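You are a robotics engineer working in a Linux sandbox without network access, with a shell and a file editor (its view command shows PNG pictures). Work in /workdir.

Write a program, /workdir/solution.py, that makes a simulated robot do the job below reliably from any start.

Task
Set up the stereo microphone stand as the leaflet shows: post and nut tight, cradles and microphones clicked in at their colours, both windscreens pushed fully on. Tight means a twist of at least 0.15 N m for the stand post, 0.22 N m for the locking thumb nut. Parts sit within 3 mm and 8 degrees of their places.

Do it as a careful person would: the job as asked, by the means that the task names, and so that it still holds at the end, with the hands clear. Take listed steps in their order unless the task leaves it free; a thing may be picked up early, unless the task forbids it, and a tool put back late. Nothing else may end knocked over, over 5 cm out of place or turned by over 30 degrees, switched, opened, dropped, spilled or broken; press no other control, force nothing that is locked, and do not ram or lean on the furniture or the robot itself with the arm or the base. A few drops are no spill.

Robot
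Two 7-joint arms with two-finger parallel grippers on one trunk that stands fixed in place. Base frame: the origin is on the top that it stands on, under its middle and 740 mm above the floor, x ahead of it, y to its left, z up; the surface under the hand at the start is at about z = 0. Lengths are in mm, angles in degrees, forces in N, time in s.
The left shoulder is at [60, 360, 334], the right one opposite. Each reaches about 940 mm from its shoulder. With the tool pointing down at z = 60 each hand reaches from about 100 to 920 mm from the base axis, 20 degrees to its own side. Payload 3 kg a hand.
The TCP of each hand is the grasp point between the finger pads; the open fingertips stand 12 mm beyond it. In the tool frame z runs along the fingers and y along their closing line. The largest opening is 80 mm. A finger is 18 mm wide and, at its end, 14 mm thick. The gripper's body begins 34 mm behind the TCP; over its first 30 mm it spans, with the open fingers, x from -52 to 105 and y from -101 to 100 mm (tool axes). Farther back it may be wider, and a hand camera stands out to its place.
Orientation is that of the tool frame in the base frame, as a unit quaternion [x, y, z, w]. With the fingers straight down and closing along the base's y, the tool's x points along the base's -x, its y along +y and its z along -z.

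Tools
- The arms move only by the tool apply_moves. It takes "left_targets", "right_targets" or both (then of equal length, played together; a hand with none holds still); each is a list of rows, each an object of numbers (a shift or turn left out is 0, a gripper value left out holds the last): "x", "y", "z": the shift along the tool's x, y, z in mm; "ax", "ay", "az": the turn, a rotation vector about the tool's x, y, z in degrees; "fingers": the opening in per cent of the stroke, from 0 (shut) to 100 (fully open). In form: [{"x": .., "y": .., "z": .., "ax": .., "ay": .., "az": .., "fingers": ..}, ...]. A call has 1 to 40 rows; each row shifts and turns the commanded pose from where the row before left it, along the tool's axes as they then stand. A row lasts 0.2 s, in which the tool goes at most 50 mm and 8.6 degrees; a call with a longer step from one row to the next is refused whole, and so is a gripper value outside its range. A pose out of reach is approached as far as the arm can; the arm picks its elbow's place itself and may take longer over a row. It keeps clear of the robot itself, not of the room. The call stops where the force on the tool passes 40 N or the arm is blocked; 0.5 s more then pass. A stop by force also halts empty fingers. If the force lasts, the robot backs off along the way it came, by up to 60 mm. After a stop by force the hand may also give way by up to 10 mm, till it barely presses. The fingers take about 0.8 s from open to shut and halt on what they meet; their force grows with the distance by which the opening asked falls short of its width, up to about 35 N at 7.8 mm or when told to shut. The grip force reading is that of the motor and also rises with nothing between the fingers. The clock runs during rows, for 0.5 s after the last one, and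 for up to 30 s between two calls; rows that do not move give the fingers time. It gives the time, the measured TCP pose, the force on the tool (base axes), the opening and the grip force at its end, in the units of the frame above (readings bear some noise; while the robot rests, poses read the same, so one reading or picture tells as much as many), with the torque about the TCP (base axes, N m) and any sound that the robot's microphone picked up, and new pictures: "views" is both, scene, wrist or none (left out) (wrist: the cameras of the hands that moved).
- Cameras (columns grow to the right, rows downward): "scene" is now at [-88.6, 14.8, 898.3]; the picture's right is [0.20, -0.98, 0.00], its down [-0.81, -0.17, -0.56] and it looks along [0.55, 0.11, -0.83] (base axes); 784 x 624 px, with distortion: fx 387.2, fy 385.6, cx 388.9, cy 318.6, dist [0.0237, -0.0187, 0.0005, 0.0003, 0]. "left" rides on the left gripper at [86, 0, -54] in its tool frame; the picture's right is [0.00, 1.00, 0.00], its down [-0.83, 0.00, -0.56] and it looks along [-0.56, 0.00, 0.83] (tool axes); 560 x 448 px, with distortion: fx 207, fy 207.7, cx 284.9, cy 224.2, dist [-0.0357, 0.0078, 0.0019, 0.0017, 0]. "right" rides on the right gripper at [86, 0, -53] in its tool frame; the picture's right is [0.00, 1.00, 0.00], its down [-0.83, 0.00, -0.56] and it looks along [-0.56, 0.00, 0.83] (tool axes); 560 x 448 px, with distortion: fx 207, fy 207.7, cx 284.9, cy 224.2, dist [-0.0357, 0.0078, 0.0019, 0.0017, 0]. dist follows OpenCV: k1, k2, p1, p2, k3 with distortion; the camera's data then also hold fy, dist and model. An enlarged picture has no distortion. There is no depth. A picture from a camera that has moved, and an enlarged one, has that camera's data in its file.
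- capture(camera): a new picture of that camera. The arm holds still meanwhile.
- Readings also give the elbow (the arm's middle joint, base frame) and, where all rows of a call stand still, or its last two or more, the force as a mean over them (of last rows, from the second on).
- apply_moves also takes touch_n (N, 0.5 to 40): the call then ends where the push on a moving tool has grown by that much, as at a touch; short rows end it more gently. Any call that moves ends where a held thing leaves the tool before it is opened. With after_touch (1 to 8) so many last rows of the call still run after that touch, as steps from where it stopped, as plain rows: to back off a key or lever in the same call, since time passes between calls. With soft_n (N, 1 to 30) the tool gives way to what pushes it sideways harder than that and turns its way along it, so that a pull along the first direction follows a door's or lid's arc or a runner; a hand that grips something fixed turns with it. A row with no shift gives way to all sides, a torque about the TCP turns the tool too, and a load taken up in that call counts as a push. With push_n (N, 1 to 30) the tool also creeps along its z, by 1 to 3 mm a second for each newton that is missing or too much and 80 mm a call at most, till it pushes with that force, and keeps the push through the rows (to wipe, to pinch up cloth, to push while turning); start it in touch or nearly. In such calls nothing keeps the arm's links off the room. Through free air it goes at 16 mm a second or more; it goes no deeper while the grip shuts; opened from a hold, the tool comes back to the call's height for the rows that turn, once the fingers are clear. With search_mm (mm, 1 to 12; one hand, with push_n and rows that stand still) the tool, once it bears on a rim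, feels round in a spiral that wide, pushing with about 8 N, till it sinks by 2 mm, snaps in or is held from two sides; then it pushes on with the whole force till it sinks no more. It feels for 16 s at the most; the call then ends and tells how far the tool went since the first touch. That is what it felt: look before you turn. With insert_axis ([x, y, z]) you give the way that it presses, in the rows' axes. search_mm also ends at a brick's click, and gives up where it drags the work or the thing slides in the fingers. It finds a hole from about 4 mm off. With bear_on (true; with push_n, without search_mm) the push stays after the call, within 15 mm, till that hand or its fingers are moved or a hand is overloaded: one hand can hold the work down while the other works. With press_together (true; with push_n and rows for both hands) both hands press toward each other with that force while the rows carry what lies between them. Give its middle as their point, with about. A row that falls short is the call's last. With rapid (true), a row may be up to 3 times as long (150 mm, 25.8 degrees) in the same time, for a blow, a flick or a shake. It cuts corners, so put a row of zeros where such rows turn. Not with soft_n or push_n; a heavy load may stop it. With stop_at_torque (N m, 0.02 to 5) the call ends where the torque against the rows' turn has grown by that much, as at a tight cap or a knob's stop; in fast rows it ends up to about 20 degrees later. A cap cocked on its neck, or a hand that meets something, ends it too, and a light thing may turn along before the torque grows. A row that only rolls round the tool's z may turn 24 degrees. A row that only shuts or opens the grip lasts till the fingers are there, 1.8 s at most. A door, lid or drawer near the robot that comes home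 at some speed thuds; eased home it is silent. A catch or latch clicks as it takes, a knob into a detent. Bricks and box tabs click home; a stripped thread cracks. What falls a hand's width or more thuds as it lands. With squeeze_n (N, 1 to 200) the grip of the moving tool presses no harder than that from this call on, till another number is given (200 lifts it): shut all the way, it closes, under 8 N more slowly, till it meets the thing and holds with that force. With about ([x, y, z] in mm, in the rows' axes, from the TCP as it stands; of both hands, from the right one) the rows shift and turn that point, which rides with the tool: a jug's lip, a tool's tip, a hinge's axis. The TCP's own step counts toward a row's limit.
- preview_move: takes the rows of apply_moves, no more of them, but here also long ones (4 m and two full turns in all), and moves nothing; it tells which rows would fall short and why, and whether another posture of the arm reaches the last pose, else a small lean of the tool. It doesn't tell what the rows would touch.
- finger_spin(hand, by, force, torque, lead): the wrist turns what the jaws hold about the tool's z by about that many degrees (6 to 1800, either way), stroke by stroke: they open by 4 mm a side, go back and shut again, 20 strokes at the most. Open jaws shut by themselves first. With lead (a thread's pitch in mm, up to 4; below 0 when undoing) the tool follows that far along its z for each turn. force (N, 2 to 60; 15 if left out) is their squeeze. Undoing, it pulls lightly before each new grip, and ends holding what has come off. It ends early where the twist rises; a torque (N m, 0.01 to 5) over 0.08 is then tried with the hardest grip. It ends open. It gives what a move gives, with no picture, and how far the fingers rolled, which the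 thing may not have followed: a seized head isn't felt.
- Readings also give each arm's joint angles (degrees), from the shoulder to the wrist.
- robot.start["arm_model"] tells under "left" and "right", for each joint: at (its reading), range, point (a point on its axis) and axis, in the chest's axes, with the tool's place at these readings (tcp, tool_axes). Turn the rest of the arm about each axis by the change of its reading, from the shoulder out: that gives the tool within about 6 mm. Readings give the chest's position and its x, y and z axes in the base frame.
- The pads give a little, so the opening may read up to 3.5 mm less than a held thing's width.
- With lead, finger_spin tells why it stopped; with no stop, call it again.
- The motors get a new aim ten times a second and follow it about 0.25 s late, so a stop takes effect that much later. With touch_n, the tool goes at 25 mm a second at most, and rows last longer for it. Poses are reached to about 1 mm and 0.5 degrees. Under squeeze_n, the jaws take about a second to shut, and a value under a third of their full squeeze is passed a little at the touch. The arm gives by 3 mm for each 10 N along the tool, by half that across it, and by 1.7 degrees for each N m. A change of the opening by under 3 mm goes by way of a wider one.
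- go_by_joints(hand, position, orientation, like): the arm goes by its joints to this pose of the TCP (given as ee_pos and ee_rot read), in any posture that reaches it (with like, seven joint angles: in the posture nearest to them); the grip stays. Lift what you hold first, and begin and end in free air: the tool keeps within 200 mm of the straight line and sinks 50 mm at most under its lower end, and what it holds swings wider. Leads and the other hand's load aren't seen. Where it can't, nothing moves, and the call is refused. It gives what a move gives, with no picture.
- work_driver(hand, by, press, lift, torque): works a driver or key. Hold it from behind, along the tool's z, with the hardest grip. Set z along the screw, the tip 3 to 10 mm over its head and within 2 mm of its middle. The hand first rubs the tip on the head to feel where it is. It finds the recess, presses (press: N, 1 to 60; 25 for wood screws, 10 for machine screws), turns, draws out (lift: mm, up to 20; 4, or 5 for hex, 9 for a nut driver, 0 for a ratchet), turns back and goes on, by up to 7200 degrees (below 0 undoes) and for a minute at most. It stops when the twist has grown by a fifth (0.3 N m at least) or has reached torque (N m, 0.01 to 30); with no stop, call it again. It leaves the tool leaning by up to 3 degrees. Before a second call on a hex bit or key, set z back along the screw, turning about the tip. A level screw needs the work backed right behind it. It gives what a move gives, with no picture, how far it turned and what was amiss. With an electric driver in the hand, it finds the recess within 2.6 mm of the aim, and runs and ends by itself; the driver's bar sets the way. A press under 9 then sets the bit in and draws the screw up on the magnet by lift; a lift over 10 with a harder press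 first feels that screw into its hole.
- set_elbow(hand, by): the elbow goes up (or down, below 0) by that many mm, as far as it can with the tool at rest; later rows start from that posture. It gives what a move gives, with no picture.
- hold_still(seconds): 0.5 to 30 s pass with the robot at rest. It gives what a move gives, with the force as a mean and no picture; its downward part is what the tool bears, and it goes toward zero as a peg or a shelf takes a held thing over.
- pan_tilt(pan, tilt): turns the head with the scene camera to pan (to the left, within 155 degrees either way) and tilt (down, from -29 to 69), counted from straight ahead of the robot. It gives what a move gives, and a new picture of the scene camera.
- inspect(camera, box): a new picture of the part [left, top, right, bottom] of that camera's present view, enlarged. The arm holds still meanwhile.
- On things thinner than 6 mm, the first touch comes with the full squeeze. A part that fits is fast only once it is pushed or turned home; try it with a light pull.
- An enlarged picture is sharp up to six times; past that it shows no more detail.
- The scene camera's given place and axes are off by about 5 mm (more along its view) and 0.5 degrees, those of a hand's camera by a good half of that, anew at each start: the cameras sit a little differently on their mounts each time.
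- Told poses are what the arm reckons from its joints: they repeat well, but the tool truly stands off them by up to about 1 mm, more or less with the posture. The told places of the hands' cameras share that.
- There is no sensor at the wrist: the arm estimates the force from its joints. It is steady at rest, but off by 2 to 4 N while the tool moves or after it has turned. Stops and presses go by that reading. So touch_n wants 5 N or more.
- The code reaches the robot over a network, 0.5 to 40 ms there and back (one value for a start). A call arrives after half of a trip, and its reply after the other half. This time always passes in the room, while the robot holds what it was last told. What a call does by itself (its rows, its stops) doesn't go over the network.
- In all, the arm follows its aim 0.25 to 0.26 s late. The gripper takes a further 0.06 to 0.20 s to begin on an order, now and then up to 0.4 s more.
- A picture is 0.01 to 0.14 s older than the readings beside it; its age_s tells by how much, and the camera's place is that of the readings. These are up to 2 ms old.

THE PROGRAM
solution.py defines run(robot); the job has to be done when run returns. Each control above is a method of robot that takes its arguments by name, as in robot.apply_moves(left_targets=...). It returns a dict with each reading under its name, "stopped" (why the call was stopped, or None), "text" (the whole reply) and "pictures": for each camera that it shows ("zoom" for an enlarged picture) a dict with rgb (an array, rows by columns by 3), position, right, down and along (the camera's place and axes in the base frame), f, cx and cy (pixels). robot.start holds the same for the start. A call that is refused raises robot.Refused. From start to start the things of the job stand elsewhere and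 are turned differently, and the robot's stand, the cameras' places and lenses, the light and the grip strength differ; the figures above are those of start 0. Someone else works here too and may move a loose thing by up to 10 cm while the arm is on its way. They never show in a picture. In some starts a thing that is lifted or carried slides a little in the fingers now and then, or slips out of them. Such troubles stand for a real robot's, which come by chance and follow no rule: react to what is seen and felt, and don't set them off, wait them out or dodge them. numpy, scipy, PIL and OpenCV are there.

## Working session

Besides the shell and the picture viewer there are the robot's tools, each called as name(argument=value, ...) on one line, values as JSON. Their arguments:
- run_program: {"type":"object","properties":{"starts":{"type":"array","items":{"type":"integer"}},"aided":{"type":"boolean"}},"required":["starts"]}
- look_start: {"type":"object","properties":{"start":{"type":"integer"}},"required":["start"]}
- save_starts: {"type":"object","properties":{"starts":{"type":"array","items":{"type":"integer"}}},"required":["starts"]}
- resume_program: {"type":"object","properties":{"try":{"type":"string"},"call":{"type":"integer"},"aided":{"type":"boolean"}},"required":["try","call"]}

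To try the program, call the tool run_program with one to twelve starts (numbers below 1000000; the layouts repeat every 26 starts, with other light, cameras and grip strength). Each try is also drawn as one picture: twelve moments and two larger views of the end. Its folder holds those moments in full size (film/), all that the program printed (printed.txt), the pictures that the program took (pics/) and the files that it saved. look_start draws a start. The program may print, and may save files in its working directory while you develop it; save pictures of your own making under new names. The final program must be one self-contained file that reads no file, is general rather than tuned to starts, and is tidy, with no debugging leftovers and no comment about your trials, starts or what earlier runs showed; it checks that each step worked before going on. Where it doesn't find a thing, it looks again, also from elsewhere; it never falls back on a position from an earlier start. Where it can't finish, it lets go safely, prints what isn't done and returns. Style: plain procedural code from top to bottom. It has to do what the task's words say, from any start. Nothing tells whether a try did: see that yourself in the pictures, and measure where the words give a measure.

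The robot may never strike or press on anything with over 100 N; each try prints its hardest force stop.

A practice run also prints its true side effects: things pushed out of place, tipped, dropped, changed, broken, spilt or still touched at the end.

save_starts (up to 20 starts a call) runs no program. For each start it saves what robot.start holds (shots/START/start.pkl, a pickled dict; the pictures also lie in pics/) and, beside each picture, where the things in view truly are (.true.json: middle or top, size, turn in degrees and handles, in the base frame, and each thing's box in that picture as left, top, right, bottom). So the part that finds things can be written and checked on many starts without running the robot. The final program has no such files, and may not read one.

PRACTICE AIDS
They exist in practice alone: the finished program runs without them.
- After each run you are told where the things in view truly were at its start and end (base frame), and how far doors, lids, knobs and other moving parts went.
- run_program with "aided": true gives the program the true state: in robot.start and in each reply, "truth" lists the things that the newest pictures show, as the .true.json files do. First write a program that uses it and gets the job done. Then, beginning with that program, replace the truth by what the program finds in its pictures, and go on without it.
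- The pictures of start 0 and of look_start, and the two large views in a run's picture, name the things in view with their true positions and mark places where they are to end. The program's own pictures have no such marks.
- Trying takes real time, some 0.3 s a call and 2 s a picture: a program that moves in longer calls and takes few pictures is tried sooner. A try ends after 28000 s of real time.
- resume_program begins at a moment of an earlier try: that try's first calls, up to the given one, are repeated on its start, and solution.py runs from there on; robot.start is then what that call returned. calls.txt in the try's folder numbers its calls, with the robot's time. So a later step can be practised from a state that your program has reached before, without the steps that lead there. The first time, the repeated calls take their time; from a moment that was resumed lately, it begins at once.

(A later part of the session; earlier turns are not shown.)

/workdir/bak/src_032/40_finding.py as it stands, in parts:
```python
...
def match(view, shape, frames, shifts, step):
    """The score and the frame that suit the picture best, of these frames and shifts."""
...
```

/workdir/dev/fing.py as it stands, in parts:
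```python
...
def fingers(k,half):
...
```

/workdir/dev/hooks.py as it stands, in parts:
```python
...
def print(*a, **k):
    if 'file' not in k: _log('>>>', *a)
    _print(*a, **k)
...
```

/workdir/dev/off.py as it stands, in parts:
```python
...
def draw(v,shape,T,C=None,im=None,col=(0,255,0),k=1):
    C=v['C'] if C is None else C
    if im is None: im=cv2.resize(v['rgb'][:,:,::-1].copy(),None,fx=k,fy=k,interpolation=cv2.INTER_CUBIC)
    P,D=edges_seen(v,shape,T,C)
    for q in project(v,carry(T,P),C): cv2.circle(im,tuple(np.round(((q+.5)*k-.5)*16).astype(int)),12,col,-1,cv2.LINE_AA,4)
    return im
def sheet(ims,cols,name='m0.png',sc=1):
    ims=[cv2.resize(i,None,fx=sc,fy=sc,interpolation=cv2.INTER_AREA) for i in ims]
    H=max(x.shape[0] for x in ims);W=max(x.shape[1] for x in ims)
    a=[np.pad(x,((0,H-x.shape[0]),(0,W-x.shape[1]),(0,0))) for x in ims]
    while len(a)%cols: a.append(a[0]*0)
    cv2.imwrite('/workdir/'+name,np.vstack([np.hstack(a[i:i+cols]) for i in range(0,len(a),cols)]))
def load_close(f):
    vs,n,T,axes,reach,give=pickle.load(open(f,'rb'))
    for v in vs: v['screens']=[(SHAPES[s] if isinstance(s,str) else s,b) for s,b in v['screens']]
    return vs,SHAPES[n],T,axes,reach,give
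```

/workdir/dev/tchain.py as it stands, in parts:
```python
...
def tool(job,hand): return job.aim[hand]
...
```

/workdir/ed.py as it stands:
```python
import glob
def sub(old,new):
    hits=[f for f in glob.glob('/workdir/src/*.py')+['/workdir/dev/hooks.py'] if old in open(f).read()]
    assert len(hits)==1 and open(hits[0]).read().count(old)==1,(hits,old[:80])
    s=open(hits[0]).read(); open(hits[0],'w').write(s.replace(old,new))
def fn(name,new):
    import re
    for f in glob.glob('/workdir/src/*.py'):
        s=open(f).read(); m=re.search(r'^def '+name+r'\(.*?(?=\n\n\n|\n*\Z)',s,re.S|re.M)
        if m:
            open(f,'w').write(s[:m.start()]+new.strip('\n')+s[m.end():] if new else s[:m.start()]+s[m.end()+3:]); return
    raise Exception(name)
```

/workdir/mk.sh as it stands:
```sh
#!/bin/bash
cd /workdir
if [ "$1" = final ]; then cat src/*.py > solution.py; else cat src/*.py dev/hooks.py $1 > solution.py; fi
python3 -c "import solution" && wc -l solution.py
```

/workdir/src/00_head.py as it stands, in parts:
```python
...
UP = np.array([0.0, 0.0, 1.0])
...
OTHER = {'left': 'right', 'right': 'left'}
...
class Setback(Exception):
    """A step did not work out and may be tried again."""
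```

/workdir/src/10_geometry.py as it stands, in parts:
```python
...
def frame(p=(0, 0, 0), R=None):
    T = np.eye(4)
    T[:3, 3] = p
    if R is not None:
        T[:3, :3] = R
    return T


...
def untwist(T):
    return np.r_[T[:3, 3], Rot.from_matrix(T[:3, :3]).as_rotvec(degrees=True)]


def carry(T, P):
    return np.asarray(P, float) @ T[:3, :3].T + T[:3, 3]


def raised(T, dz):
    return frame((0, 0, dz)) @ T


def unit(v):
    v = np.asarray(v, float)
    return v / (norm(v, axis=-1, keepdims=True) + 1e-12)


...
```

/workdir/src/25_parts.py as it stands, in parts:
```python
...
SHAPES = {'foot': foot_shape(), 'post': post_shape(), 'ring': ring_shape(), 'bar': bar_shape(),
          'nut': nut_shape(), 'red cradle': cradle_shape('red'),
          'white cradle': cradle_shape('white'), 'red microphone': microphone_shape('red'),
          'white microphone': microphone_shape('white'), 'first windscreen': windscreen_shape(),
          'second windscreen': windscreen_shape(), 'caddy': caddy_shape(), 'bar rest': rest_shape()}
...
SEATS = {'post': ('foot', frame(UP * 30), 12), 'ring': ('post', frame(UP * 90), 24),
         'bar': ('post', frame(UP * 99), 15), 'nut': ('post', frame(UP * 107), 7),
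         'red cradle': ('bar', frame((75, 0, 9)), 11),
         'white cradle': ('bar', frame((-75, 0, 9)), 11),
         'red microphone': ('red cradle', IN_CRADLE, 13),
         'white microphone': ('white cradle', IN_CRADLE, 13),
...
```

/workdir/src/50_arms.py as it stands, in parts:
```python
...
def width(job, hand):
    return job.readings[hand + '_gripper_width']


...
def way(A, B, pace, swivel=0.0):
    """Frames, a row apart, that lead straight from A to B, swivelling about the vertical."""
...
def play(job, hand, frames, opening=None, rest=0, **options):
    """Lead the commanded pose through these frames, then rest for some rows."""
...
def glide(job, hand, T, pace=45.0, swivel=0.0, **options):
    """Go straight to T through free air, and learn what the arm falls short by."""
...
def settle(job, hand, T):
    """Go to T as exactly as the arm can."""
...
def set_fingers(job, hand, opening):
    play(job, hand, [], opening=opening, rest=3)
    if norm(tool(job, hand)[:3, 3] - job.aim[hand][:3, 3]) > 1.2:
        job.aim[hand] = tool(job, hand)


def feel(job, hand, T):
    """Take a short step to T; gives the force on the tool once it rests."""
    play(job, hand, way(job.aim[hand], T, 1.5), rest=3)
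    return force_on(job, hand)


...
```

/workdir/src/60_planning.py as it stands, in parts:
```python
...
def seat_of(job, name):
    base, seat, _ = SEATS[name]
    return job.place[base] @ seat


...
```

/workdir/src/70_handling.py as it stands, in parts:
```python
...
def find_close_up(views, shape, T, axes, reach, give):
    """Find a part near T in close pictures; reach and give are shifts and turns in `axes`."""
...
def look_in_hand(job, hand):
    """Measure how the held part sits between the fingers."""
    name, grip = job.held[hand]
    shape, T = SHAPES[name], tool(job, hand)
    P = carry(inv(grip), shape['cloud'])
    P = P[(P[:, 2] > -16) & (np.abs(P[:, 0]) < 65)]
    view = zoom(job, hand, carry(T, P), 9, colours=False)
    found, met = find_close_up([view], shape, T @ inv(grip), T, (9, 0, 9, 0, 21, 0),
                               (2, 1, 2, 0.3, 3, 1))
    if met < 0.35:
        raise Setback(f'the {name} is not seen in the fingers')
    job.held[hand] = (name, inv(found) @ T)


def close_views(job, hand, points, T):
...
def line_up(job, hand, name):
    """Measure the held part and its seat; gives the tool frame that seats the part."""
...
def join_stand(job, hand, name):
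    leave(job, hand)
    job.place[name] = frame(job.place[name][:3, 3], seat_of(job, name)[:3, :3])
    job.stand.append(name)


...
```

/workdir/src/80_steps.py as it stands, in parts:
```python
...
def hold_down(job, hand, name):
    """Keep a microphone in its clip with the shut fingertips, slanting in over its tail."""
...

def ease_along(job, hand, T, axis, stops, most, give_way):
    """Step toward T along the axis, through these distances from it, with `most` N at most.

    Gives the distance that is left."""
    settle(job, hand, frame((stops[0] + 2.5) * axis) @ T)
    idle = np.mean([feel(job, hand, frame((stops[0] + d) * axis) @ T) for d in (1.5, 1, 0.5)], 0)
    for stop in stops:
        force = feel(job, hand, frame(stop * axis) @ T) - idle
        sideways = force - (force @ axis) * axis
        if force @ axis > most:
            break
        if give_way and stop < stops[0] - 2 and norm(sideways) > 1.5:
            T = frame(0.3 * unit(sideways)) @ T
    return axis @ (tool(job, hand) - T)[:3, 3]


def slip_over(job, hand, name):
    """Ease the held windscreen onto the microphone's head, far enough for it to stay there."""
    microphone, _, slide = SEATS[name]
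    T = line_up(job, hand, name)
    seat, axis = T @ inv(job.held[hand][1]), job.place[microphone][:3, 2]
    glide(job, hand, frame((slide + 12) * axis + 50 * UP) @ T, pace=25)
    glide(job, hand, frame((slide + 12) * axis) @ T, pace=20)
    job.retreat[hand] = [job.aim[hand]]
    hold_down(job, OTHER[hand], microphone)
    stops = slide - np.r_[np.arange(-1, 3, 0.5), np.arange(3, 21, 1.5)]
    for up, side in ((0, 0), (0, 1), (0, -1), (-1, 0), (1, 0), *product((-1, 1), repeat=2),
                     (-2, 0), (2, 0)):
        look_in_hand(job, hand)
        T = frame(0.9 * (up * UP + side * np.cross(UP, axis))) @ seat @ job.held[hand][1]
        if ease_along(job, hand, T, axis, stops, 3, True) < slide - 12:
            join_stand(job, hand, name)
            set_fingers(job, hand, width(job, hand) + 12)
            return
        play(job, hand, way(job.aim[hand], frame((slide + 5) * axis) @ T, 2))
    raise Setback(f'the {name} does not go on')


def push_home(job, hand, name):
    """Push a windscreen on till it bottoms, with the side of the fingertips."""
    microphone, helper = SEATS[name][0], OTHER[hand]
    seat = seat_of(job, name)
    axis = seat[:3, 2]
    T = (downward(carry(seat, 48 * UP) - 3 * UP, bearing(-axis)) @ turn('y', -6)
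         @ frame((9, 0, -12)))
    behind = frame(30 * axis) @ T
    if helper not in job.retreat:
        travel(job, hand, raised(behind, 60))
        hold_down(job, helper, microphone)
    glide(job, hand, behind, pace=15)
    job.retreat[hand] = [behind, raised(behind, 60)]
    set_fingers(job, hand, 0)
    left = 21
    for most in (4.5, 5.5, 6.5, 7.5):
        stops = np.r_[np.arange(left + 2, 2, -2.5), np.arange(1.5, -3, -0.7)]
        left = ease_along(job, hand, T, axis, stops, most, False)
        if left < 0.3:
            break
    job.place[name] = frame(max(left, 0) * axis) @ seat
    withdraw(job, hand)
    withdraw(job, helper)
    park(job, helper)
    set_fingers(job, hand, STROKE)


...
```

```bash
cd /workdir && grep -A200 "===== second windscreen" runs/033_start109/log.txt | grep -v "close second windscreen 1" | cut -c1-170 | head -40; ls runs/033_start109/ | tr '\n' ' ' | cut -c1-1500; grep -m1 bench runs/032_start98/log.txt; grep -A12 "===== first windscreen" runs/032_start98/log.txt | cut -c1-170 | tail -14
```

```text
[483 899s] ===== second windscreen real 2266
[488 902s]   TRUE wind[495,-81,179]/-28/90
[490 912s]   near second windscreen 0.87 [ 389.9 -257.    31.4] z[ 1.  0. -0.] xb0.1 moved [ 1.5 -1.  -0.2]
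[490 912s]   plan second windscreen right 1.5 [ 415.9 -256.9   36.8] z[-0. -0. -1.] xb-179.9 (56, 36) 0.1s
[492 914s]   plan second windscreen right 1.5 [ 415.9 -256.8   36.8] z[-0. -0. -1.] xb-179.8 (56, 36) 0.1s
[500 924s]   closed 35.0 [-0.1   0.02 -0.26  0.11  0.18  0.17] [0.4, -1.0, 0.0]
[506 934s]   close white microphone 2 0.73 [389.   38.6 179.3] z[-0.47 -0.88 -0.01] xb-116.4 d [ 0.3 -0.8  0.2  0.  -0.   0.7] 0.6s
[524 958s]   lean 7 [0.32 0.39 0.55] [-0.1, 1.7, 8.5]
[542 980s]   eased 26.9 [-0.19  0.1   0.26] [-0.4, -1.7, -1.2]
[562 1003s]   eased 28.5 [ 0.05 -0.03 -0.07] [-2.1, -3.2, -0.5]
[584 1029s]   eased 25.4 [ 0.56 -0.3  -0.29] [-0.5, -1.8, -1.0]
[605 1054s]   eased 27.2 [-0.03  0.01  0.57] [-1.2, -4.0, -0.8]
[624 1078s]   eased 25.4 [-0.2   0.11 -0.54] [0.8, -2.1, -4.2]
[644 1101s]   eased 28.4 [ 0.16 -0.08 -0.28] [0.4, -3.3, -0.2]
[660 1121s]   eased 28.9 [ 0.    0.   -0.31] [-1.0, -2.5, -0.3]
[683 1148s]   eased 24.2 [ 0.31 -0.15 -1.31] [-0.7, -4.4, -3.8]
[699 1168s]   eased 28.3 [-0.08  0.04 -0.25] [-0.9, -1.4, -1.2]
[715 1188s]   eased 28.7 [ 0.28 -0.15  0.33] [-1.1, -2.8, -0.5]
[733 1211s]   eased 25.2 [ 0.01  0.01 -1.54] [-0.2, -2.9, -3.8]
[734 1213s] >>> Setback: the second windscreen does not go on.
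[750 1250s]   feed 20 -1 -> -0.4 [ 401.6 -389.6   31.8] z[-0. -0. -1.] xb85.3 [0.3, -1.6, 5.4]
[754 1257s] ===== second windscreen real 2978
[758 1257s]   TRUE wind[401,-388,27]/-5/90
[760 1267s]   near second windscreen 0.83 [ 401.9 -364.5   30. ] z[-0.08 -1.   -0.  ] xb-137.1 moved [ 1.  -1.7  3.5]
[760 1267s]   plan second windscreen right 0.6 [ 399.8 -390.4   34.9] z[ 0.  0. -1.] xb-94.6 (56, 36) 0.1s
[762 1270s]   plan second windscreen right 0.7 [ 400.5 -390.5   32.4] z[-0.   -0.03 -1.  ] xb-94.9 (56, 36) 0.1s
[766 1276s]   closed 34.8 [ 0.01 -0.03  0.03  0.04 -0.07 -0.07] [2.2, -1.0, 0.8]
[771 1282s]   close white microphone 2 0.81 [390.   39.7 179.4] z[-0.48 -0.88 -0.01] xb-116.2 d [ 0.7  1.2  0.2 -0.1  0.1 -0.6] 0.5s
[788 1304s]   lean 7 [-0.4   0.06  0.22] [-1.7, 2.1, 10.9]
[814 1338s]   eased 12.4 [ 0.06 -0.03  0.46] [2.1, -1.0, -0.3]
[841 1373s]   eased -1.0 [-0.18  0.1   0.46] [-0.8, -3.7, -1.0]
[851 1387s]   close white microphone 2 0.77 [390.9  39.6 179.2] z[-0.49 -0.87  0.  ] xb57.6 d [ 0.9 -0.1 -0.2 -0.5  0.3 -0.8] 0.6s
[851 1387s]   close second windscreen 2 0.58 [375.1  11.5 178.9] z[-0.49 -0.87  0.  ] xb-17.2 d [ 0.2 -0.  -0.2 -0.3  0.1 -0.6] 0.8s
[851 1387s]   CONFIRM second windscreen [-0.43 -0.07  0.28]
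[851 1387s] >>> The second windscreen is on.
[856 1392s]   TRUE wind[363,-9,179]/-29/90 crad[391,40,166]/-29/0 micr[390,38,180]/-29/12
[861 1404s]   close nut 2 0.90 [456.2   3.4 146.4] z[0. 0. 1.] xb-29.5 d [ 1.4 -0.4 -0.1  0.   0.   0. ] 0.2s
[869 1413s]   closed 31.2 [-0.27 -0.3   0.12 -0.13 -0.1  -0.36] [0.0, -0.8, 0.1]
[870 1426s]   ! finger_spin ['fingers rolled: 14.0', 'strokes: 2', 'stopped: the twist at the wrist rose to the torque asked for']
[874 1433s] >>> The stand is set up.
calls.txt close_0056.pkl close_0057.pkl close_0072.pkl close_0091.pkl close_0092.pkl close_0113.pkl close_0132.pkl close_0133.pkl close_0152.pkl close_0171.pkl close_0172.pkl close_0186.pkl close_0202.pkl close_0226.pkl close_0227.pkl close_0243.pkl close_0263.pkl close_0264.pkl close_0278.pkl close_0299.pkl close_0300.pkl close_0314.pkl close_0331.pkl close_0351.pkl close_0352.pkl close_0369.pkl close_0382.pkl close_0406.pkl close_0407.pkl close_0425.pkl close_0483.pkl close_0506.pkl close_0507.pkl close_0525.pkl close_0544.pkl close_0564.pkl close_0586.pkl close_0607.pkl close_0626.pkl close_0646.pkl close_0662.pkl close_0685.pkl close_0701.pkl close_0717.pkl close_0771.pkl close_0772.pkl close_0789.pkl close_0851.pkl close_0861.pkl film film.png fit_0008_near_bar.jpg fit_0008_near_first_windscreen.jpg fit_0008_near_foot.jpg fit_0008_near_nut.jpg fit_0008_near_post.jpg fit_0008_near_red_cradle.jpg fit_0008_near_red_microphone.jpg fit_0008_near_ring.jpg fit_0008_near_second_windscreen.jpg fit_0008_near_white_cradle.jpg fit_0008_near_white_microphone.jpg fit_0012_near_foot.jpg fit_0023_near_foot.jpg fit_0040_near_bar.jpg fit_0040_near_first_windscreen.jpg fit_0040_near_nut.jpg fit_0040_near_post.jpg fit_0040_near_red_cradle.jpg fit_0040_near_red_microphone.jpg fit_0040_near_second_windscreen.jpg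 fit_0040_near_white_cradle.jpg fit_0040_near_white_microphone.jpg fit_0042_near_post.jpg fit_0056_close_foot.jpg fit_0057_close_post.jpg fit_0072_close_post.jpg fit_0079_near_ring.jpg
[5 4s] bench [498.  76.   9.] z[0. 0. 1.] xb0.0 caddy [ 481.3 -144.1    9. ] z[-0.01 -0.    1.  ] xb0.4 {'scene': array([150.11, 160.19, 137.92], dtype=float32), 'right': array([149.36, 158.64, 136.73], dtype=float32), 'left': array([146.48, 159.  , 137.2 ], dtype=float32)}
--
[939 1536s] ===== first windscreen real 3683
[943 1536s]   TRUE wind[402,-288,27]/12/90
[945 1544s]   near first windscreen 0.90 [ 395.7 -214.3   31. ] z[ 0.99 -0.12 -0.  ] xb8.7 moved [-0.5 -0.6 -0.8]
[945 1544s]   plan first windscreen right 3.6 [ 421.5 -217.5   36.8] z[-0. -0. -1.] xb-7.1 (50, 36) 0.1s
[947 1549s]   plan first windscreen right 3.4 [ 421.5 -217.    36.8] z[ 0. -0. -1.] xb-7.1 (50, 36) 0.1s
[953 1557s]   closed 34.6 [ 0.33 -0.15  0.11 -0.45  0.1   0.26] [-0.2, 2.9, -0.8]
[959 1565s]   close red microphone 2 0.86 [502.   37.4 179.2] z[-0.52 -0.85  0.  ] xb83.6 d [ 0.3 -0.5 -0.6  0.3 -0.2 -0.7] 0.5s
[960 1565s]   close first windscreen 1 0.83 [474.1  45.8 236.7] z[-0.51 -0.86  0.02] xb63.8 d [ 0.1  0.1 -0.6 -0.   0.9 -0.1] 0.1s
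[977 1589s]   lean 7 [0.35 0.14 0.41] [-2.5, 1.1, 8.8]
[978 1589s]   close first windscreen 1 0.84 [462.7 -28.  178.9] z[-0.53 -0.85  0.02] xb57.9 d [ 0.3  0.  -0.3  0.   0.9  0.5] 0.2s
[1003 1623s]   eased 14.0 [ 0.44 -0.27  0.04] [-0.2, 1.1, -0.1]
[1030 1658s]   eased -1.3 [ 0.36 -0.22 -0.41] [-2.2, -1.8, -1.5]
[1040 1673s]   close red microphone 2 0.90 [502.7  37.6 179. ] z[-0.51 -0.86 -0.  ] xb-152.7 d [ 0.7  0.2 -0.3  0.2 -0.1  0.5] 0.5s
```

View /workdir/runs/033_start119/fit_0497_close_first_windscreen.jpg

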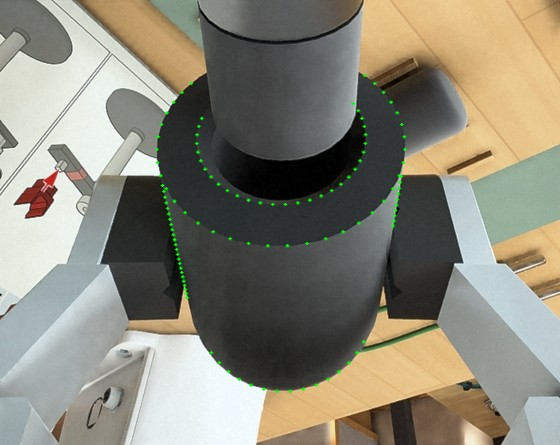

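```bash
cd /workdir && cat src/30_fitting.py; sed -n 1,200p src/10_geometry.py | grep -E "^def |\"\"\"" ; cat dev/off.py | head -30
```

```text
# ------------------------------------------------- fitting shapes to pictures

def sample(image, pixels):
    u = pixels.reshape(pixels.shape[0], -1, 2).astype(np.float32)
    out = cv2.remap(image, u, None, cv2.INTER_LINEAR, borderMode=cv2.BORDER_REPLICATE)
    return out.reshape(pixels.shape[:-1] + (-1,))


def smoothed(view, sigma):
    """The picture blurred, with dark tones stretched."""
    key = ('smooth', sigma)
    if key not in view:
        view[key] = cv2.GaussianBlur(np.sqrt(view['rgb'].astype(np.float32) + 4), (0, 0), sigma)
    return view[key]


def edge_field(view, sigma):
    """Each pixel's edge direction, as a doubled angle of length 0 to 1."""
    key = ('field', sigma)
    if key not in view:
        image = smoothed(view, sigma)
        gx = cv2.Sobel(image, cv2.CV_32F, 1, 0, scale=sigma / 8)
        gy = cv2.Sobel(image, cv2.CV_32F, 0, 1, scale=sigma / 8)
        xx, yy, xy = (gx * gx).sum(2), (gy * gy).sum(2), (gx * gy).sum(2)
        size = xx + yy + 1e-9
        strength = np.sqrt(size) / (np.sqrt(size) + 0.5)
        view[key] = np.dstack([xx - yy, 2 * xy]) * (strength / size)[..., None]
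    return view[key]


def pixels_per_mm(view, point):
    return view['f'] / max((point - view['C'][:3, 3]) @ view['C'][:3, 2], 20.0)


def edge_scores(view, shape, T, shifts, step, most=140):
    """How well the picture's edges suit the shape at T, for each shift of it."""
    P, D = edges_seen(view, shape, T, view['C'])
    if len(P) < 12:
        return np.zeros(len(shifts))
    pick = np.linspace(0, len(P) - 1, min(len(P), most)).astype(int)
    P, D = carry(T, P[pick]), D[pick] @ T[:3, :3].T
    t = unit(project(view, P + 0.1 * D) - project(view, P))
    want = np.c_[t[:, 1] ** 2 - t[:, 0] ** 2, -2 * t[:, 0] * t[:, 1]]
    sigma = max(0.5 * step * pixels_per_mm(view, P.mean(0)), 1.0)
    field = edge_field(view, float(1.4 ** round(np.log(sigma) / np.log(1.4))))
    scores = []
    for i in range(0, len(shifts), 2000):
        pixels = project(view, P + shifts[i:i + 2000, None])
        scores.append(((sample(field, pixels) * want).sum(2) * inside(view, pixels, 0)).mean(1))
    return np.concatenate(scores)


def find_edges(view, shape, T, C, reach):
    """Look across each edge of the shape, within reach mm, for the picture's edge."""
    P, D = edges_seen(view, shape, T, C)
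    if len(P) < 6:
        return None
    u = project(view, carry(T, P), C)
    t = unit(project(view, carry(T, P + 0.1 * D), C) - u)
    n = t[:, ::-1] * (1, -1)
    scale = pixels_per_mm(view, carry(T, P).mean(0))
    half = int(np.ceil(2 * max(reach * scale, 2.0)))
    d = np.arange(-half - 2, half + 3) / 2
    across = u[:, None] + d[:, None] * n[:, None]
    image = smoothed(view, 0.9)
    tone = sum(sample(image, across + k * t[:, None]) for k in (-1.5, 0, 1.5)) / 3
    slope = norm(tone[:, 2:] - tone[:, :-2], axis=2)
    mid, d = slope[:, 1:-1], d[2:-2]
    peak = (mid >= slope[:, :-2]) & (mid >= slope[:, 2:])
    k = (peak * mid / (mid + 0.6) * np.exp(-0.7 * (2 * d / half) ** 2)).argmax(1)
    i = np.arange(len(P))
    a, b, c = slope[i, k], slope[i, k + 1], slope[i, k + 2]
    off = d[k] + np.clip(0.25 * (c - a) / np.maximum(2 * b - a - c, 1e-6), -0.5, 0.5)
    weight = peak[i, k] * b ** 2 / (b ** 2 + 0.15 ** 2)
    return dict(P=P, at=u + off[:, None] * n, n=n, weight=weight, scale=scale)


def adjust(scene, give, reaches):
    """Robust least squares on edges.

    scene(x) lists (view, shape, shape frame, camera frame) for the unknowns x, and
    give is their expected size. Returns x and each entry's share of edges met."""
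    give = np.asarray(give, float)
    free = np.flatnonzero(give)
    x = np.zeros(len(give))

    def misses(x, marks):
        return [((project(view, carry(T, m['P']), C) - m['at']) * m['n']).sum(1) / m['scale']
                if m else np.zeros(0) for (view, _, T, C), m in zip(scene(x), marks)]

    for reach in reaches:
        marks = [find_edges(*entry, reach) for entry in scene(x)]
        if not any(marks):
            return x, np.zeros(len(marks))
        weight = np.concatenate([m['weight'] for m in marks if m])
        pixel = np.concatenate([np.full(len(m['P']), 1 / m['scale']) for m in marks if m])
        miss = np.concatenate(misses(x, marks))
        J = np.stack([(np.concatenate(misses(x + 0.01 * e, marks)) - miss) / 0.01
                      for e in np.eye(len(x))[free]], 1)
        step = np.zeros(len(free))
        for width in (0.8, 0.5, 0.3, 0.3):
            tolerance = np.maximum(width * reach, 0.6 * pixel)
            w = weight / (1 + ((miss + J @ step) / tolerance) ** 2) ** 2 / (0.15 + pixel) ** 2
            step = np.linalg.solve(J.T @ (J * w[:, None]) + np.diag(give[free] ** -2.0),
                                   -J.T @ (w * miss) - x[free] / give[free] ** 2)
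        x[free] += step
    met = [(m['weight'] * (np.abs(e) < 0.15 + 0.8 / m['scale'])).mean() if m else 0.0
           for m, e in zip(marks, misses(x, marks))]
    return x, np.array(met)


def refit(views, shape, T, give, reaches, axes=None):
    """Fit T to the views, letting it shift and turn by about `give` in the frame `axes`."""
    axes = frame(middle(shape, T)) if axes is None else axes
    local = inv(axes) @ T
    x, met = adjust(lambda x: [(v, shape, axes @ twist(x) @ local, v['C']) for v in views],
                    give, reaches)
    return axes @ twist(x) @ local, met.min()


def frame(p=(0, 0, 0), R=None):
def turn(axis, degrees):
def twist(v):
    """Frame from a shift (mm) and a rotation vector (degrees)."""
def untwist(T):
def carry(T, P):
def raised(T, dz):
def unit(v):
def wrap(a, period=360.0):
def bearing(v):
def angle(a, b):
def swing(a, b):
    """The least rotation that takes direction a to direction b."""
def project(view, P, C=None):
    """Pixels of base frame points; C overrides the camera's frame."""
def sight(view, pixels, z):
    """Where the lines of sight through these pixels meet the level z."""
import glob,pickle,json,time
for f in sorted(glob.glob('/workdir/src/*.py')): exec(compile(open(f).read(),f,'exec'))
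np.set_printoptions(suppress=True,linewidth=200,precision=2)
def mkview(p):
    if isinstance(p,str):
        q=json.load(open(p+'.json')); q['rgb']=cv2.imread(p+'.png')[:,:,::-1].copy(); p=q
        if 'dist' in p: p['dist']=np.array(p['dist'])
    return told_view(p)
def draw(v,shape,T,C=None,im=None,col=(0,255,0),k=1):
    C=v['C'] if C is None else C
    if im is None: im=cv2.resize(v['rgb'][:,:,::-1].copy(),None,fx=k,fy=k,interpolation=cv2.INTER_CUBIC)
    P,D=edges_seen(v,shape,T,C)
    for q in project(v,carry(T,P),C): cv2.circle(im,tuple(np.round(((q+.5)*k-.5)*16).astype(int)),12,col,-1,cv2.LINE_AA,4)
    return im
def sheet(ims,cols,name='m0.png',sc=1):
    ims=[cv2.resize(i,None,fx=sc,fy=sc,interpolation=cv2.INTER_AREA) for i in ims]
    H=max(x.shape[0] for x in ims);W=max(x.shape[1] for x in ims)
    a=[np.pad(x,((0,H-x.shape[0]),(0,W-x.shape[1]),(0,0))) for x in ims]
    while len(a)%cols: a.append(a[0]*0)
    cv2.imwrite('/workdir/'+name,np.vstack([np.hstack(a[i:i+cols]) for i in range(0,len(a),cols)]))
def load_close(f):
    vs,n,T,axes,reach,give=pickle.load(open(f,'rb'))
    for v in vs: v['screens']=[(SHAPES[s] if isinstance(s,str) else s,b) for s,b in v['screens']]
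    return vs,SHAPES[n],T,axes,reach,give
```

```bash
cd /workdir && grep -n -A32 "^def edges_seen" src/20_shapes.py; cat > dev/thead.py <<'E'
import sys,re
exec(open('/workdir/dev/off.py').read())
ims=[]
for run in sys.argv[1:]:
    L=open(f'{run}/log.txt').read().split('\n')
    last=None; out=[]
    for l in L:
        m=re.match(r'\[(\d+) .*close (\w+) windscreen 1 ',l)
        if m: last=(int(m[1]),m[2])
        if '=====' in l: first=True
        m=re.match(r'\[(\d+) .*eased (\S+) \[([^\]]*)\]',l)
        if m and last and float(m[2])>5:
            vs,shape,T,axes,reach,give=load_close(f'{run}/close_{last[0]:04d}.pkl')
            mic=SHAPES[SEATS[last[1]+' windscreen'][0]]
            M=inv(next(b for s,b in vs[0]['screens'] if s is mic))
            ax=M[:3,2]; sd=unit(np.cross(UP,ax)); 
            A=frame(carry(M,64*UP),np.c_[sd,np.cross(ax,sd),ax])
            F,met=find_close_up(vs,mic,M,A,(3,2,3,0,0,0),(2,1.5,2,0.3,0.5,0))
            d=untwist(inv(A)@F@inv(M)@A)
            res=np.array(m[3].split(),float)
            if first or len(sys.argv)<4: print(run[5:],last,'left',m[2],'mic moved side,up,axis',d[:5],f'met {met:.2f}','resid',np.array([res@sd,res[2]]),flush=True)
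            if first: ims.append(draw(vs[0],mic,F,im=draw(vs[0],mic,M,col=(0,0,255))))
            last=None; first=False
sheet(ims[:6],3)
E
python3 dev/thead.py runs/033_start119 runs/033_start109
```

```text
110:def edges_seen(view, shape, T, C):
111-    """Edge points and directions, in the shape's frame, that the view shows."""
112-    eye = carry(inv(T), C[:3, 3])
113-    P, D = [shape['points']], [shape['along']]
114-    for r, z0, z1, n in shape['flanks']:
115-        if norm(eye[:2]) > 1.5 * r:
116-            for side in (-1, 1):
117-                a = np.arctan2(eye[1], eye[0]) + side * np.arccos(r / norm(eye[:2]))
118-                z = z0 + np.linspace(0.1, 0.9, n) * (z1 - z0)
119-                P.append(lattice(r * np.cos(a), r * np.sin(a), z))
120-                D.append(np.tile(UP, (n, 1)))
121-    P, D = np.vstack(P), np.vstack(D)
122-    keep = visible(view, shape, T, P, C) & (np.abs((unit(P - eye) * D).sum(1)) < 0.97)
123-    return P[keep], D[keep]
124-
125-
033_start119 (479, 'first') left 25.3 mic moved side,up,axis [ 0.42 -0.04 -0.49  0.   -0.  ] met 0.99 resid [ 0.73 -0.28]
033_start119 (497, 'first') left 26.2 mic moved side,up,axis [ 0.89  0.01 -1.04 -0.05  0.25] met 0.98 resid [-0.24  0.05]
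033_start119 (518, 'first') left 27.4 mic moved side,up,axis [ 0.71  0.38 -0.9  -0.06  0.09] met 0.97 resid [0.93 0.34]
033_start119 (538, 'first') left 28.1 mic moved side,up,axis [ 0.96  0.32 -1.11 -0.05  0.23] met 0.98 resid [0.18 0.2 ]
033_start119 (558, 'first') left 25.8 mic moved side,up,axis [ 0.73 -0.01 -1.24 -0.06  0.18] met 0.98 resid [ 0.41 -0.51]
033_start119 (579, 'first') left 27.9 mic moved side,up,axis [ 0.79  0.05 -0.79 -0.05  0.06] met 0.97 resid [0.91 0.58]
033_start119 (600, 'first') left 27.2 mic moved side,up,axis [ 0.8   0.07 -0.94 -0.04  0.17] met 0.99 resid [0.31 0.64]
033_start119 (620, 'first') left 25.0 mic moved side,up,axis [ 0.88  0.24 -1.11 -0.05  0.24] met 0.98 resid [ 0.7  -0.73]
033_start119 (640, 'first') left 25.2 mic moved side,up,axis [ 0.39  0.5  -0.69 -0.06 -0.02] met 0.99 resid [-0.19 -0.22]
033_start119 (658, 'first') left 28.3 mic moved side,up,axis [ 0.45  0.23 -0.43 -0.06 -0.05] met 0.98 resid [0.46 0.65]
033_start119 (677, 'first') left 27.4 mic moved side,up,axis [ 0.46  0.24 -0.65 -0.07  0.09] met 0.99 resid [ 0.58 -0.29]
033_start119 (752, 'second') left 24.6 mic moved side,up,axis [ 0.21  0.16 -0.59  0.   -0.01] met 0.96 resid [-0.07 -0.43]
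033_start119 (772, 'second') left 27.3 mic moved side,up,axis [-0.26  0.26 -0.78 -0.05 -0.03] met 0.98 resid [-0.54  0.06]
033_start119 (789, 'second') left 25.5 mic moved side,up,axis [-0.04  0.35 -0.97 -0.06  0.02] met 0.97 resid [ 0.42 -0.03]
033_start119 (807, 'second') left 27.2 mic moved side,up,axis [ 0.01  0.21 -0.94 -0.04  0.05] met 0.99 resid [-0.24  0.12]
033_start119 (825, 'second') left 27.0 mic moved side,up,axis [-0.55  0.37 -1.38 -0.05 -0.1 ] met 0.99 resid [ 0.12 -0.27]
033_start119 (842, 'second') left 28.4 mic moved side,up,axis [-0.28  0.35 -0.89 -0.07 -0.06] met 0.99 resid [0.16 0.17]
033_start119 (862, 'second') left 27.4 mic moved side,up,axis [-0.21  0.33 -0.95 -0.06 -0.02] met 0.98 resid [-0.66  0.42]
033_start119 (882, 'second') left 25.4 mic moved side,up,axis [-0.19  0.23 -1.29 -0.07 -0.12] met 0.97 resid [-0.43 -0.94]
033_start119 (900, 'second') left 25.6 mic moved side,up,axis [-0.44  0.31 -1.33 -0.06 -0.21] met 0.98 resid [-0.83 -0.72]
033_start119 (921, 'second') left 28.6 mic moved side,up,axis [-0.24  0.37 -1.   -0.06 -0.11] met 0.98 resid [-0.14  0.1 ]
033_start119 (938, 'second') left 24.4 mic moved side,up,axis [-0.61  0.26 -1.26 -0.06 -0.18] met 0.96 resid [-0.11 -1.52]
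033_start119 (1019, 'first') left 32.4 mic moved side,up,axis [-0.  0. -0.  0.  0.] met 0.00 resid [0.06 0.25]
033_start119 (1028, 'first') left 33.7 mic moved side,up,axis [-0.  0. -0.  0.  0.] met 0.00 resid [-0.09 -0.77]
033_start119 (1039, 'first') left 31.8 mic moved side,up,axis [-0.  0. -0.  0.  0.] met 0.00 resid [0.04 0.22]
033_start119 (1053, 'first') left 28.0 mic moved side,up,axis [-0.  0. -0.  0.  0.] met 0.00 resid [0.29 0.45]
033_start119 (1070, 'first') left 27.5 mic moved side,up,axis [-0.  0. -0.  0.  0.] met 0.00 resid [-0.11  1.16]
033_start119 (1089, 'first') left 16.7 mic moved side,up,axis [-0.  0. -0.  0.  0.] met 0.00 resid [0.68 1.13]
033_start119 (1191, 'second') left 27.1 mic moved side,up,axis [-0.25 -0.19 -0.06  0.01 -0.21] met 0.72 resid [ 0.54 -1.05]
033_start119 (1208, 'second') left 28.0 mic moved side,up,axis [-0.14  1.07 -0.18  0.04 -0.01] met 0.63 resid [-0.26 -0.51]
033_start119 (1228, 'second') left 26.9 mic moved side,up,axis [ 0.32 -0.06 -0.09 -0.   -0.2 ] met 0.72 resid [ 0.16 -0.69]
033_start119 (1245, 'second') left 13.9 mic moved side,up,axis [ 0.2  -0.01  0.23  0.02 -0.19] met 0.67 resid [-0.87  0.71]
033_start109 (425, 'first') left 13.5 mic moved side,up,axis [ 0.04 -0.12  0.56  0.01 -0.03] met 0.95 resid [0.11 0.4 ]
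033_start109 (525, 'second') left 26.9 mic moved side,up,axis [-0.27  0.3  -0.35  0.   -0.03] met 0.97 resid [-0.21  0.26]
033_start109 (544, 'second') left 28.5 mic moved side,up,axis [-0.46  0.65 -0.99 -0.08 -0.1 ] met 0.95 resid [ 0.06 -0.07]
033_start109 (564, 'second') left 25.4 mic moved side,up,axis [-0.42  0.73 -1.04 -0.07 -0.11] met 0.93 resid [ 0.64 -0.29]
033_start109 (586, 'second') left 27.2 mic moved side,up,axis [-0.43  0.76 -1.24 -0.06 -0.11] met 0.97 resid [-0.03  0.57]
033_start109 (607, 'second') left 25.4 mic moved side,up,axis [-0.76  0.38 -1.47 -0.07 -0.22] met 0.94 resid [-0.23 -0.54]
033_start109 (626, 'second') left 28.4 mic moved side,up,axis [-0.23  0.68 -1.12 -0.07 -0.08] met 0.96 resid [ 0.18 -0.28]
033_start109 (646, 'second') left 28.9 mic moved side,up,axis [-0.3   0.6  -1.12 -0.08 -0.08] met 0.94 resid [ 0.   -0.31]
033_start109 (662, 'second') left 24.2 mic moved side,up,axis [-0.1   0.53 -1.32 -0.08 -0.08] met 0.90 resid [ 0.34 -1.31]
033_start109 (685, 'second') left 28.3 mic moved side,up,axis [-0.83  0.38 -1.48 -0.06 -0.22] met 0.93 resid [-0.09 -0.25]
033_start109 (701, 'second') left 28.7 mic moved side,up,axis [-0.19  0.77 -1.16 -0.06 -0.09] met 0.92 resid [0.32 0.33]
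033_start109 (717, 'second') left 25.2 mic moved side,up,axis [ 0.    0.5  -1.72 -0.09 -0.17] met 0.94 resid [ 0.   -1.54]
033_start109 (789, 'second') left 12.4 mic moved side,up,axis [-0.08 -0.09 -0.5  -0.01 -0.05] met 0.86 resid [0.07 0.46]
```

```bash
cd /workdir && python3 dev/thead.py runs/030_* runs/031_* runs/032_start{97,98,105,108} runs/033_* 2>&1 | sed 's/mic moved side,up,axis//' | cut -c1-140
```

```text
030_start77 (715, 'first') left 12.5  [ 0.4   0.1   0.76  0.03 -0.09] met 0.95 resid [0.81 0.63]
030_start77 (864, 'second') left 13.5  [-0.38 -0.15  0.07  0.01 -0.01] met 0.79 resid [-0.27 -0.18]
031_start85 (577, 'first') left 13.5  [ 0.4   0.21  0.35  0.01 -0.02] met 0.91 resid [0.26 0.62]
031_start85 (674, 'second') left 13.0  [-0.27  0.11 -0.05  0.01  0.02] met 0.86 resid [0.59 0.72]
031_start86 (445, 'first') left 13.2  [ 0.3   0.19  0.18  0.   -0.  ] met 0.88 resid [0.56 1.07]
031_start86 (548, 'second') left 13.3  [-0.44 -0.37 -0.31 -0.02  0.08] met 0.90 resid [-0.67 -0.27]
031_start87 (493, 'first') left 28.3  [0.58 0.17 0.3  0.   0.14] met 0.97 resid [0.15 0.17]
031_start87 (636, 'second') left 12.6  [-0.04  0.55 -0.32  0.02 -0.1 ] met 0.96 resid [0.33 1.18]
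031_start88 (513, 'first') left 13.6  [0.82 0.07 0.25 0.01 0.11] met 0.93 resid [0.59 0.42]
031_start88 (610, 'second') left 13.4  [-0.24 -0.23 -0.54 -0.02 -0.05] met 0.91 resid [0.14 0.25]
031_start89 (407, 'first') left 13.3  [ 0.2  -0.02  0.51  0.01 -0.03] met 0.95 resid [ 0.73 -0.02]
031_start89 (506, 'second') left 13.4  [-0.22 -0.31 -0.28 -0.01 -0.05] met 0.92 resid [-0.73 -0.2 ]
031_start90 (401, 'first') left 20.3  [ 0.26 -0.1   0.37  0.01  0.12] met 0.97 resid [-0.07  0.04]
031_start90 (564, 'second') left 28.1  [ 0.05 -0.21 -0.43 -0.02 -0.07] met 0.95 resid [-0.38 -0.58]
031_start91 (527, 'first') left 27.8  [ 0.27 -0.37  0.71  0.01  0.09] met 0.98 resid [ 0.29 -0.34]
031_start91 (665, 'second') left 12.9  [-0.11 -0.19 -0.58 -0.03 -0.  ] met 0.90 resid [0.12 0.35]
031_start92 (419, 'first') left 13.5  [ 0.35 -0.38  0.53  0.    0.02] met 0.98 resid [ 0.83 -0.49]
031_start92 (516, 'second') left 13.1  [-0.08  0.35 -0.24  0.02 -0.01] met 0.94 resid [0.54 0.05]
031_start93 (414, 'first') left 14.5  [ 0.29 -0.02  0.09 -0.01  0.06] met 0.97 resid [0.   0.53]
031_start93 (515, 'second') left 26.6  [-0.58 -0.08 -0.27  0.   -0.  ] met 0.94 resid [-0.64 -0.16]
031_start93 (704, 'second') left 12.3  [-0.38 -0.62 -0.55 -0.04 -0.01] met 0.96 resid [-0.04  0.29]
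031_start94 (469, 'first') left 13.1  [0.38 0.08 0.18 0.   0.08] met 0.95 resid [ 1.04 -0.21]
031_start95 (423, 'first') left 12.9  [ 0.46  0.07  0.99  0.04 -0.09] met 0.98 resid [0.65 0.29]
031_start95 (520, 'second') left 13.3  [ 0.26 -0.24  0.06  0.01 -0.05] met 0.94 resid [0.46 0.12]
031_start96 (411, 'first') left 13.0  [ 0.51  0.12  0.43  0.01 -0.01] met 0.97 resid [0.68 0.34]
031_start96 (508, 'second') left 13.7  [ 0.03 -0.24 -0.36 -0.01 -0.13] met 0.91 resid [ 0.19 -0.47]
032_start97 (483, 'first') left 13.4  [ 0.38 -0.31  0.18 -0.01  0.03] met 0.97 resid [ 0.87 -0.25]
032_start97 (579, 'second') left 13.2  [ 0.03 -0.5  -0.44 -0.02  0.04] met 0.94 resid [-0.29  0.12]
032_start98 (706, 'second') left 25.4  [ 0.48  0.08 -0.15  0.   -0.03] met 0.93 resid [-1.09  0.36]
032_start98 (978, 'first') left 14.0  [ 0.41 -0.32  0.22 -0.01  0.07] met 0.95 resid [0.52 0.04]
032_start98 (1077, 'second') left 13.6  [ 0.22 -0.19 -0.69 -0.03 -0.1 ] met 0.84 resid [ 0.74 -0.07]
032_start105 (512, 'first') left 13.2  [0.29 0.31 0.95 0.05 0.02] met 0.97 resid [-0.02  0.48]
032_start105 (633, 'second') left 13.0  [-0.28 -0.08 -0.3   0.   -0.04] met 0.82 resid [-0.68  0.31]
032_start108 (741, 'first') left 13.6  [ 0.43 -0.37  0.38 -0.01  0.06] met 0.97 resid [ 0.34 -0.18]
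032_start108 (855, 'second') left 13.5  [ 0.08 -0.18 -0.06  0.01  0.08] met 0.94 resid [-0.27  0.29]
033_start109 (425, 'first') left 13.5  [ 0.04 -0.12  0.56  0.01 -0.03] met 0.95 resid [0.11 0.4 ]
033_start109 (525, 'second') left 26.9  [-0.27  0.3  -0.35  0.   -0.03] met 0.97 resid [-0.21  0.26]
033_start109 (789, 'second') left 12.4  [-0.08 -0.09 -0.5  -0.01 -0.05] met 0.86 resid [0.07 0.46]
033_start110 (474, 'first') left 13.2  [ 1.03 -0.46  0.49  0.   -0.08] met 0.96 resid [ 0.85 -0.14]
033_start110 (572, 'second') left 12.3  [ 0.73 -0.61 -0.14 -0.01 -0.04] met 0.91 resid [0.88 0.21]
033_start111 (576, 'first') left 12.8  [0.49 0.29 0.85 0.03 0.03] met 0.92 resid [0.51 0.54]
033_start111 (679, 'second') left 12.9  [-0.5   0.19  0.09  0.03 -0.03] met 0.83 resid [0.43 0.31]
033_start112 (408, 'first') left 12.9  [ 0.47 -0.12  0.41  0.01  0.01] met 0.94 resid [ 0.61 -0.32]
033_start112 (505, 'second') left 13.2  [-0.34 -0.13 -0.21 -0.    0.07] met 0.80 resid [-0.13  0.2 ]
033_start113 (496, 'first') left 26.8  [ 0.38 -0.03  0.56  0.02  0.05] met 0.98 resid [ 0.82 -0.86]
033_start113 (611, 'second') left 13.0  [-0.19 -0.31  0.33  0.02 -0.02] met 0.95 resid [ 0.6  -0.08]
033_start114 (459, 'first') left 13.5  [0.49 0.5  0.59 0.04 0.05] met 0.93 resid [0.73 0.48]
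033_start114 (551, 'second') left 13.2  [ 0.04 -0.11 -0.15 -0.   -0.06] met 0.90 resid [-0.27  0.26]
033_start115 (404, 'first') left 29.0  [ 0.26 -0.38  0.49  0.01 -0.07] met 0.97 resid [-0.17 -0.14]
033_start115 (524, 'second') left 13.6  [-0.12 -0.23  0.51  0.04  0.04] met 0.96 resid [ 0.16 -0.01]
033_start116 (414, 'first') left 27.7  [ 0.52 -0.34  0.32 -0.01  0.05] met 0.98 resid [0.47 0.03]
033_start116 (533, 'second') left 12.9  [-0.26 -0.49 -0.34 -0.02 -0.02] met 0.94 resid [-1.06  0.18]
033_start117 (513, 'first') left 12.6  [ 0.39 -0.07  0.63  0.01  0.11] met 0.90 resid [0.21 0.04]
033_start117 (618, 'second') left 12.8  [-0.17 -0.45 -0.43 -0.02 -0.13] met 0.89 resid [-0.98  0.07]
033_start118 (426, 'first') left 19.8  [0.31 0.03 0.46 0.   0.05] met 0.98 resid [0.86 0.59]
033_start118 (532, 'second') left 13.5  [-0.08 -0.5  -0.01 -0.01 -0.03] met 0.94 resid [-0.74 -0.34]
033_start119 (479, 'first') left 25.3  [ 0.42 -0.04 -0.49  0.   -0.  ] met 0.99 resid [ 0.73 -0.28]
033_start119 (752, 'second') left 24.6  [ 0.21  0.16 -0.59  0.   -0.01] met 0.96 resid [-0.07 -0.43]
033_start119 (1019, 'first') left 32.4  [-0.  0. -0.  0.  0.] met 0.00 resid [0.06 0.25]
033_start119 (1191, 'second') left 27.1  [-0.25 -0.19 -0.06  0.01 -0.21] met 0.72 resid [ 0.54 -1.05]
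033_start120 (489, 'first') left 12.6  [ 0.49 -0.34  0.4  -0.   -0.06] met 0.89 resid [ 0.65 -0.15]
033_start120 (586, 'second') left 13.4  [-0.22  0.19 -0.12  0.02 -0.06] met 0.95 resid [-0.61  1.22]
```

```bash
cd /workdir && cp -r src bak/src_033 && cat > /tmp/e1.py <<'E'
from ed import *
sub('''    """Measure how the held part sits between the fingers."""''','''    """Measure how the held part sits between the fingers; gives the picture."""''')
sub('''    job.held[hand] = (name, inv(found) @ T)
''','''    job.held[hand] = (name, inv(found) @ T)
    return view
''')
fn('ease_along','''def ease_along(job, hand, T, axis, stops, most, sidesteps=0):
    """Step toward T along the axis, through these distances from it, with `most` N at most.

    Where it rubs, it gives way by some sidesteps. Gives the distance that is left."""
    settle(job, hand, frame((stops[0] + 2.5) * axis) @ T)
    idle = np.mean([feel(job, hand, frame((stops[0] + d) * axis) @ T) for d in (1.5, 1, 0.5)], 0)
    for stop in stops:
        force = feel(job, hand, frame(stop * axis) @ T) - idle
        for _ in range(sidesteps):
            sideways = force - (force @ axis) * axis
            if force @ axis > 2 and norm(sideways) > 1:
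                T = frame(0.25 * unit(sideways)) @ T
                force = feel(job, hand, frame(stop * axis) @ T) - idle
        if force @ axis > most:
            break
    return axis @ (tool(job, hand) - T)[:3, 3]
''')
fn('slip_over','''def slip_over(job, hand, name):
    """Ease the held windscreen onto the microphone's head, far enough for it to stay there."""
    microphone, _, slide = SEATS[name]
    T = line_up(job, hand, name)
    spin, axis = inv(seat_of(job, name)) @ T @ inv(job.held[hand][1]), job.place[microphone][:3, 2]
    glide(job, hand, frame((slide + 12) * axis + 50 * UP) @ T, pace=25)
    glide(job, hand, frame((slide + 12) * axis) @ T, pace=20)
    job.retreat[hand] = [job.aim[hand]]
    hold_down(job, OTHER[hand], microphone)
    stops = slide - np.r_[np.arange(-1, 9, 0.75), np.arange(10, 21, 1.5)]
    for most, up in product((4.5, 5.5, 6.5), (0.3, 0.9, -0.3)):
        view, known = look_in_hand(job, hand), job.place[microphone]
        seen, met = find_close_up([view], SHAPES[microphone], known, known, (2, 2, 3, 0, 0, 0),
                                  (1.5, 1.5, 2, 0, 0, 0))
        job.place[microphone] = seen if met > 0.6 else known
        T = raised(seat_of(job, name) @ spin @ job.held[hand][1], up)
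        if ease_along(job, hand, T, axis, stops, most, sidesteps=3) < slide - 12:
            join_stand(job, hand, name)
            set_fingers(job, hand, width(job, hand) + 12)
            return
        play(job, hand, way(job.aim[hand], frame((slide + 5) * axis) @ T, 2))
    raise Setback(f'the {name} does not go on')
''')
sub("ease_along(job, hand, T, axis, stops, most, False)","ease_along(job, hand, T, axis, stops, most)")
E
PYTHONPATH=/workdir python3 /tmp/e1.py && awk 'length>100' src/*.py; python3 - <<'E'
import json
o=json.load(open('/workdir/dev/opt.json')); o['resume']='/workdir/runs/033_start119/job_0442.pkl'; json.dump(o,open('/workdir/dev/opt.json','w'))
E
./mk.sh; sed -n 440,444p runs/033_start119/calls.txt | cut -c1-150
```

```text
2085 solution.py
440 927.3 s inspect
441 928.8 s apply_moves
442 928.8 s inspect
443 933.1 s apply_moves
444 933.1 s inspect
```

resume_program(try="033_start119", call=442, aided=true)

```text
start 119: the program ran to its end; ended at 2430 s after 1097 calls; force stops 0; side effects: none; picture: runs/034_start119/film.png
truly, at the start (base frame, mm): microphone stand foot middle [434.0, 100.0, 30.0], turned 4.0 degrees; damping ring middle [640.0, 17.0, 14.0], turned -169.0 degrees; stereo bar middle [398.0, 300.0, 31.0], turned 90.0 degrees; foam windscreen middle [414.0, -217.0, 32.0], turned 90.0 degrees; foam windscreen middle [414.0, -157.0, 32.0], turned 90.0 degrees; stand post middle [393.0, -90.0, 71.0], turned 90.0 degrees; locking thumb nut middle [536.0, 289.0, 17.0], turned -77.0 degrees; microphone cradle middle [474.0, 412.0, 28.0], turned 131.0 degrees; white banded microphone middle [529.0, -118.0, 24.0], turned -96.0 degrees; microphone cradle middle [488.0, 275.0, 28.0], turned 90.0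 degrees; red banded microphone middle [521.0, -265.0, 19.0], turned -84.0 degrees; microphone caddy middle [483.0, -150.0, 19.0], turned 90.0 degrees; bar rest middle [398.0, 300.0, 15.0], turned 90.0 degrees; microphone project board middle [503.0, 70.0, 5.0], turned 90.0 degrees; green patch plug middle [371.0, -371.0, 7.0], turned 71.0 degrees; microphone stand leaflet middle [214.0, 86.0, 133.0], turned 87.0 degrees
truly, at the end (base frame, mm): microphone stand foot middle [434.0, 100.0, 30.0], turned 4.0 degrees; damping ring middle [435.0, 100.0, 134.0], turned -176.0 degrees; stereo bar middle [435.0, 99.0, 148.0], turned -38.0 degrees; foam windscreen middle [459.0, 10.0, 179.0], turned -39.0 degrees; foam windscreen middle [341.0, 101.0, 179.0], turned -38.0 degrees; stand post middle [434.0, 100.0, 96.0], turned 100.0 degrees; locking thumb nut middle [434.0, 100.0, 154.0], turned -131.0 degrees; microphone cradle middle [376.0, 145.0, 166.0], turned -38.0 degrees; white banded microphone middle [374.0, 144.0, 180.0], turned -38.0 degrees; microphone cradle middle [494.0, 53.0, 166.0], turned -38.0 degrees; red banded microphone middle [493.0, 52.0, 180.0], turned -39.0 degrees; green patch plug middle [371.0, -419.0, 7.0], turned -71.0 degrees; green patch plug middle [371.0, -371.0, 7.0], turned 71.0 degrees; bar rest middle [398.0, 300.0, 15.0], turned 90.0 degrees; green synthesiser lead middle [262.0, -395.0, 3.0]; microphone caddy middle [483.0, -151.0, 19.0], turned 90.0 degrees
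Setback: the first windscreen does not go on.
Setback: the second windscreen does not go on.
The first windscreen is on.
Setback: the second windscreen does not go on.
The second windscreen is on.
The stand is set up.
calls 1539 clock 2429.5 real 4969 cpu 98
```

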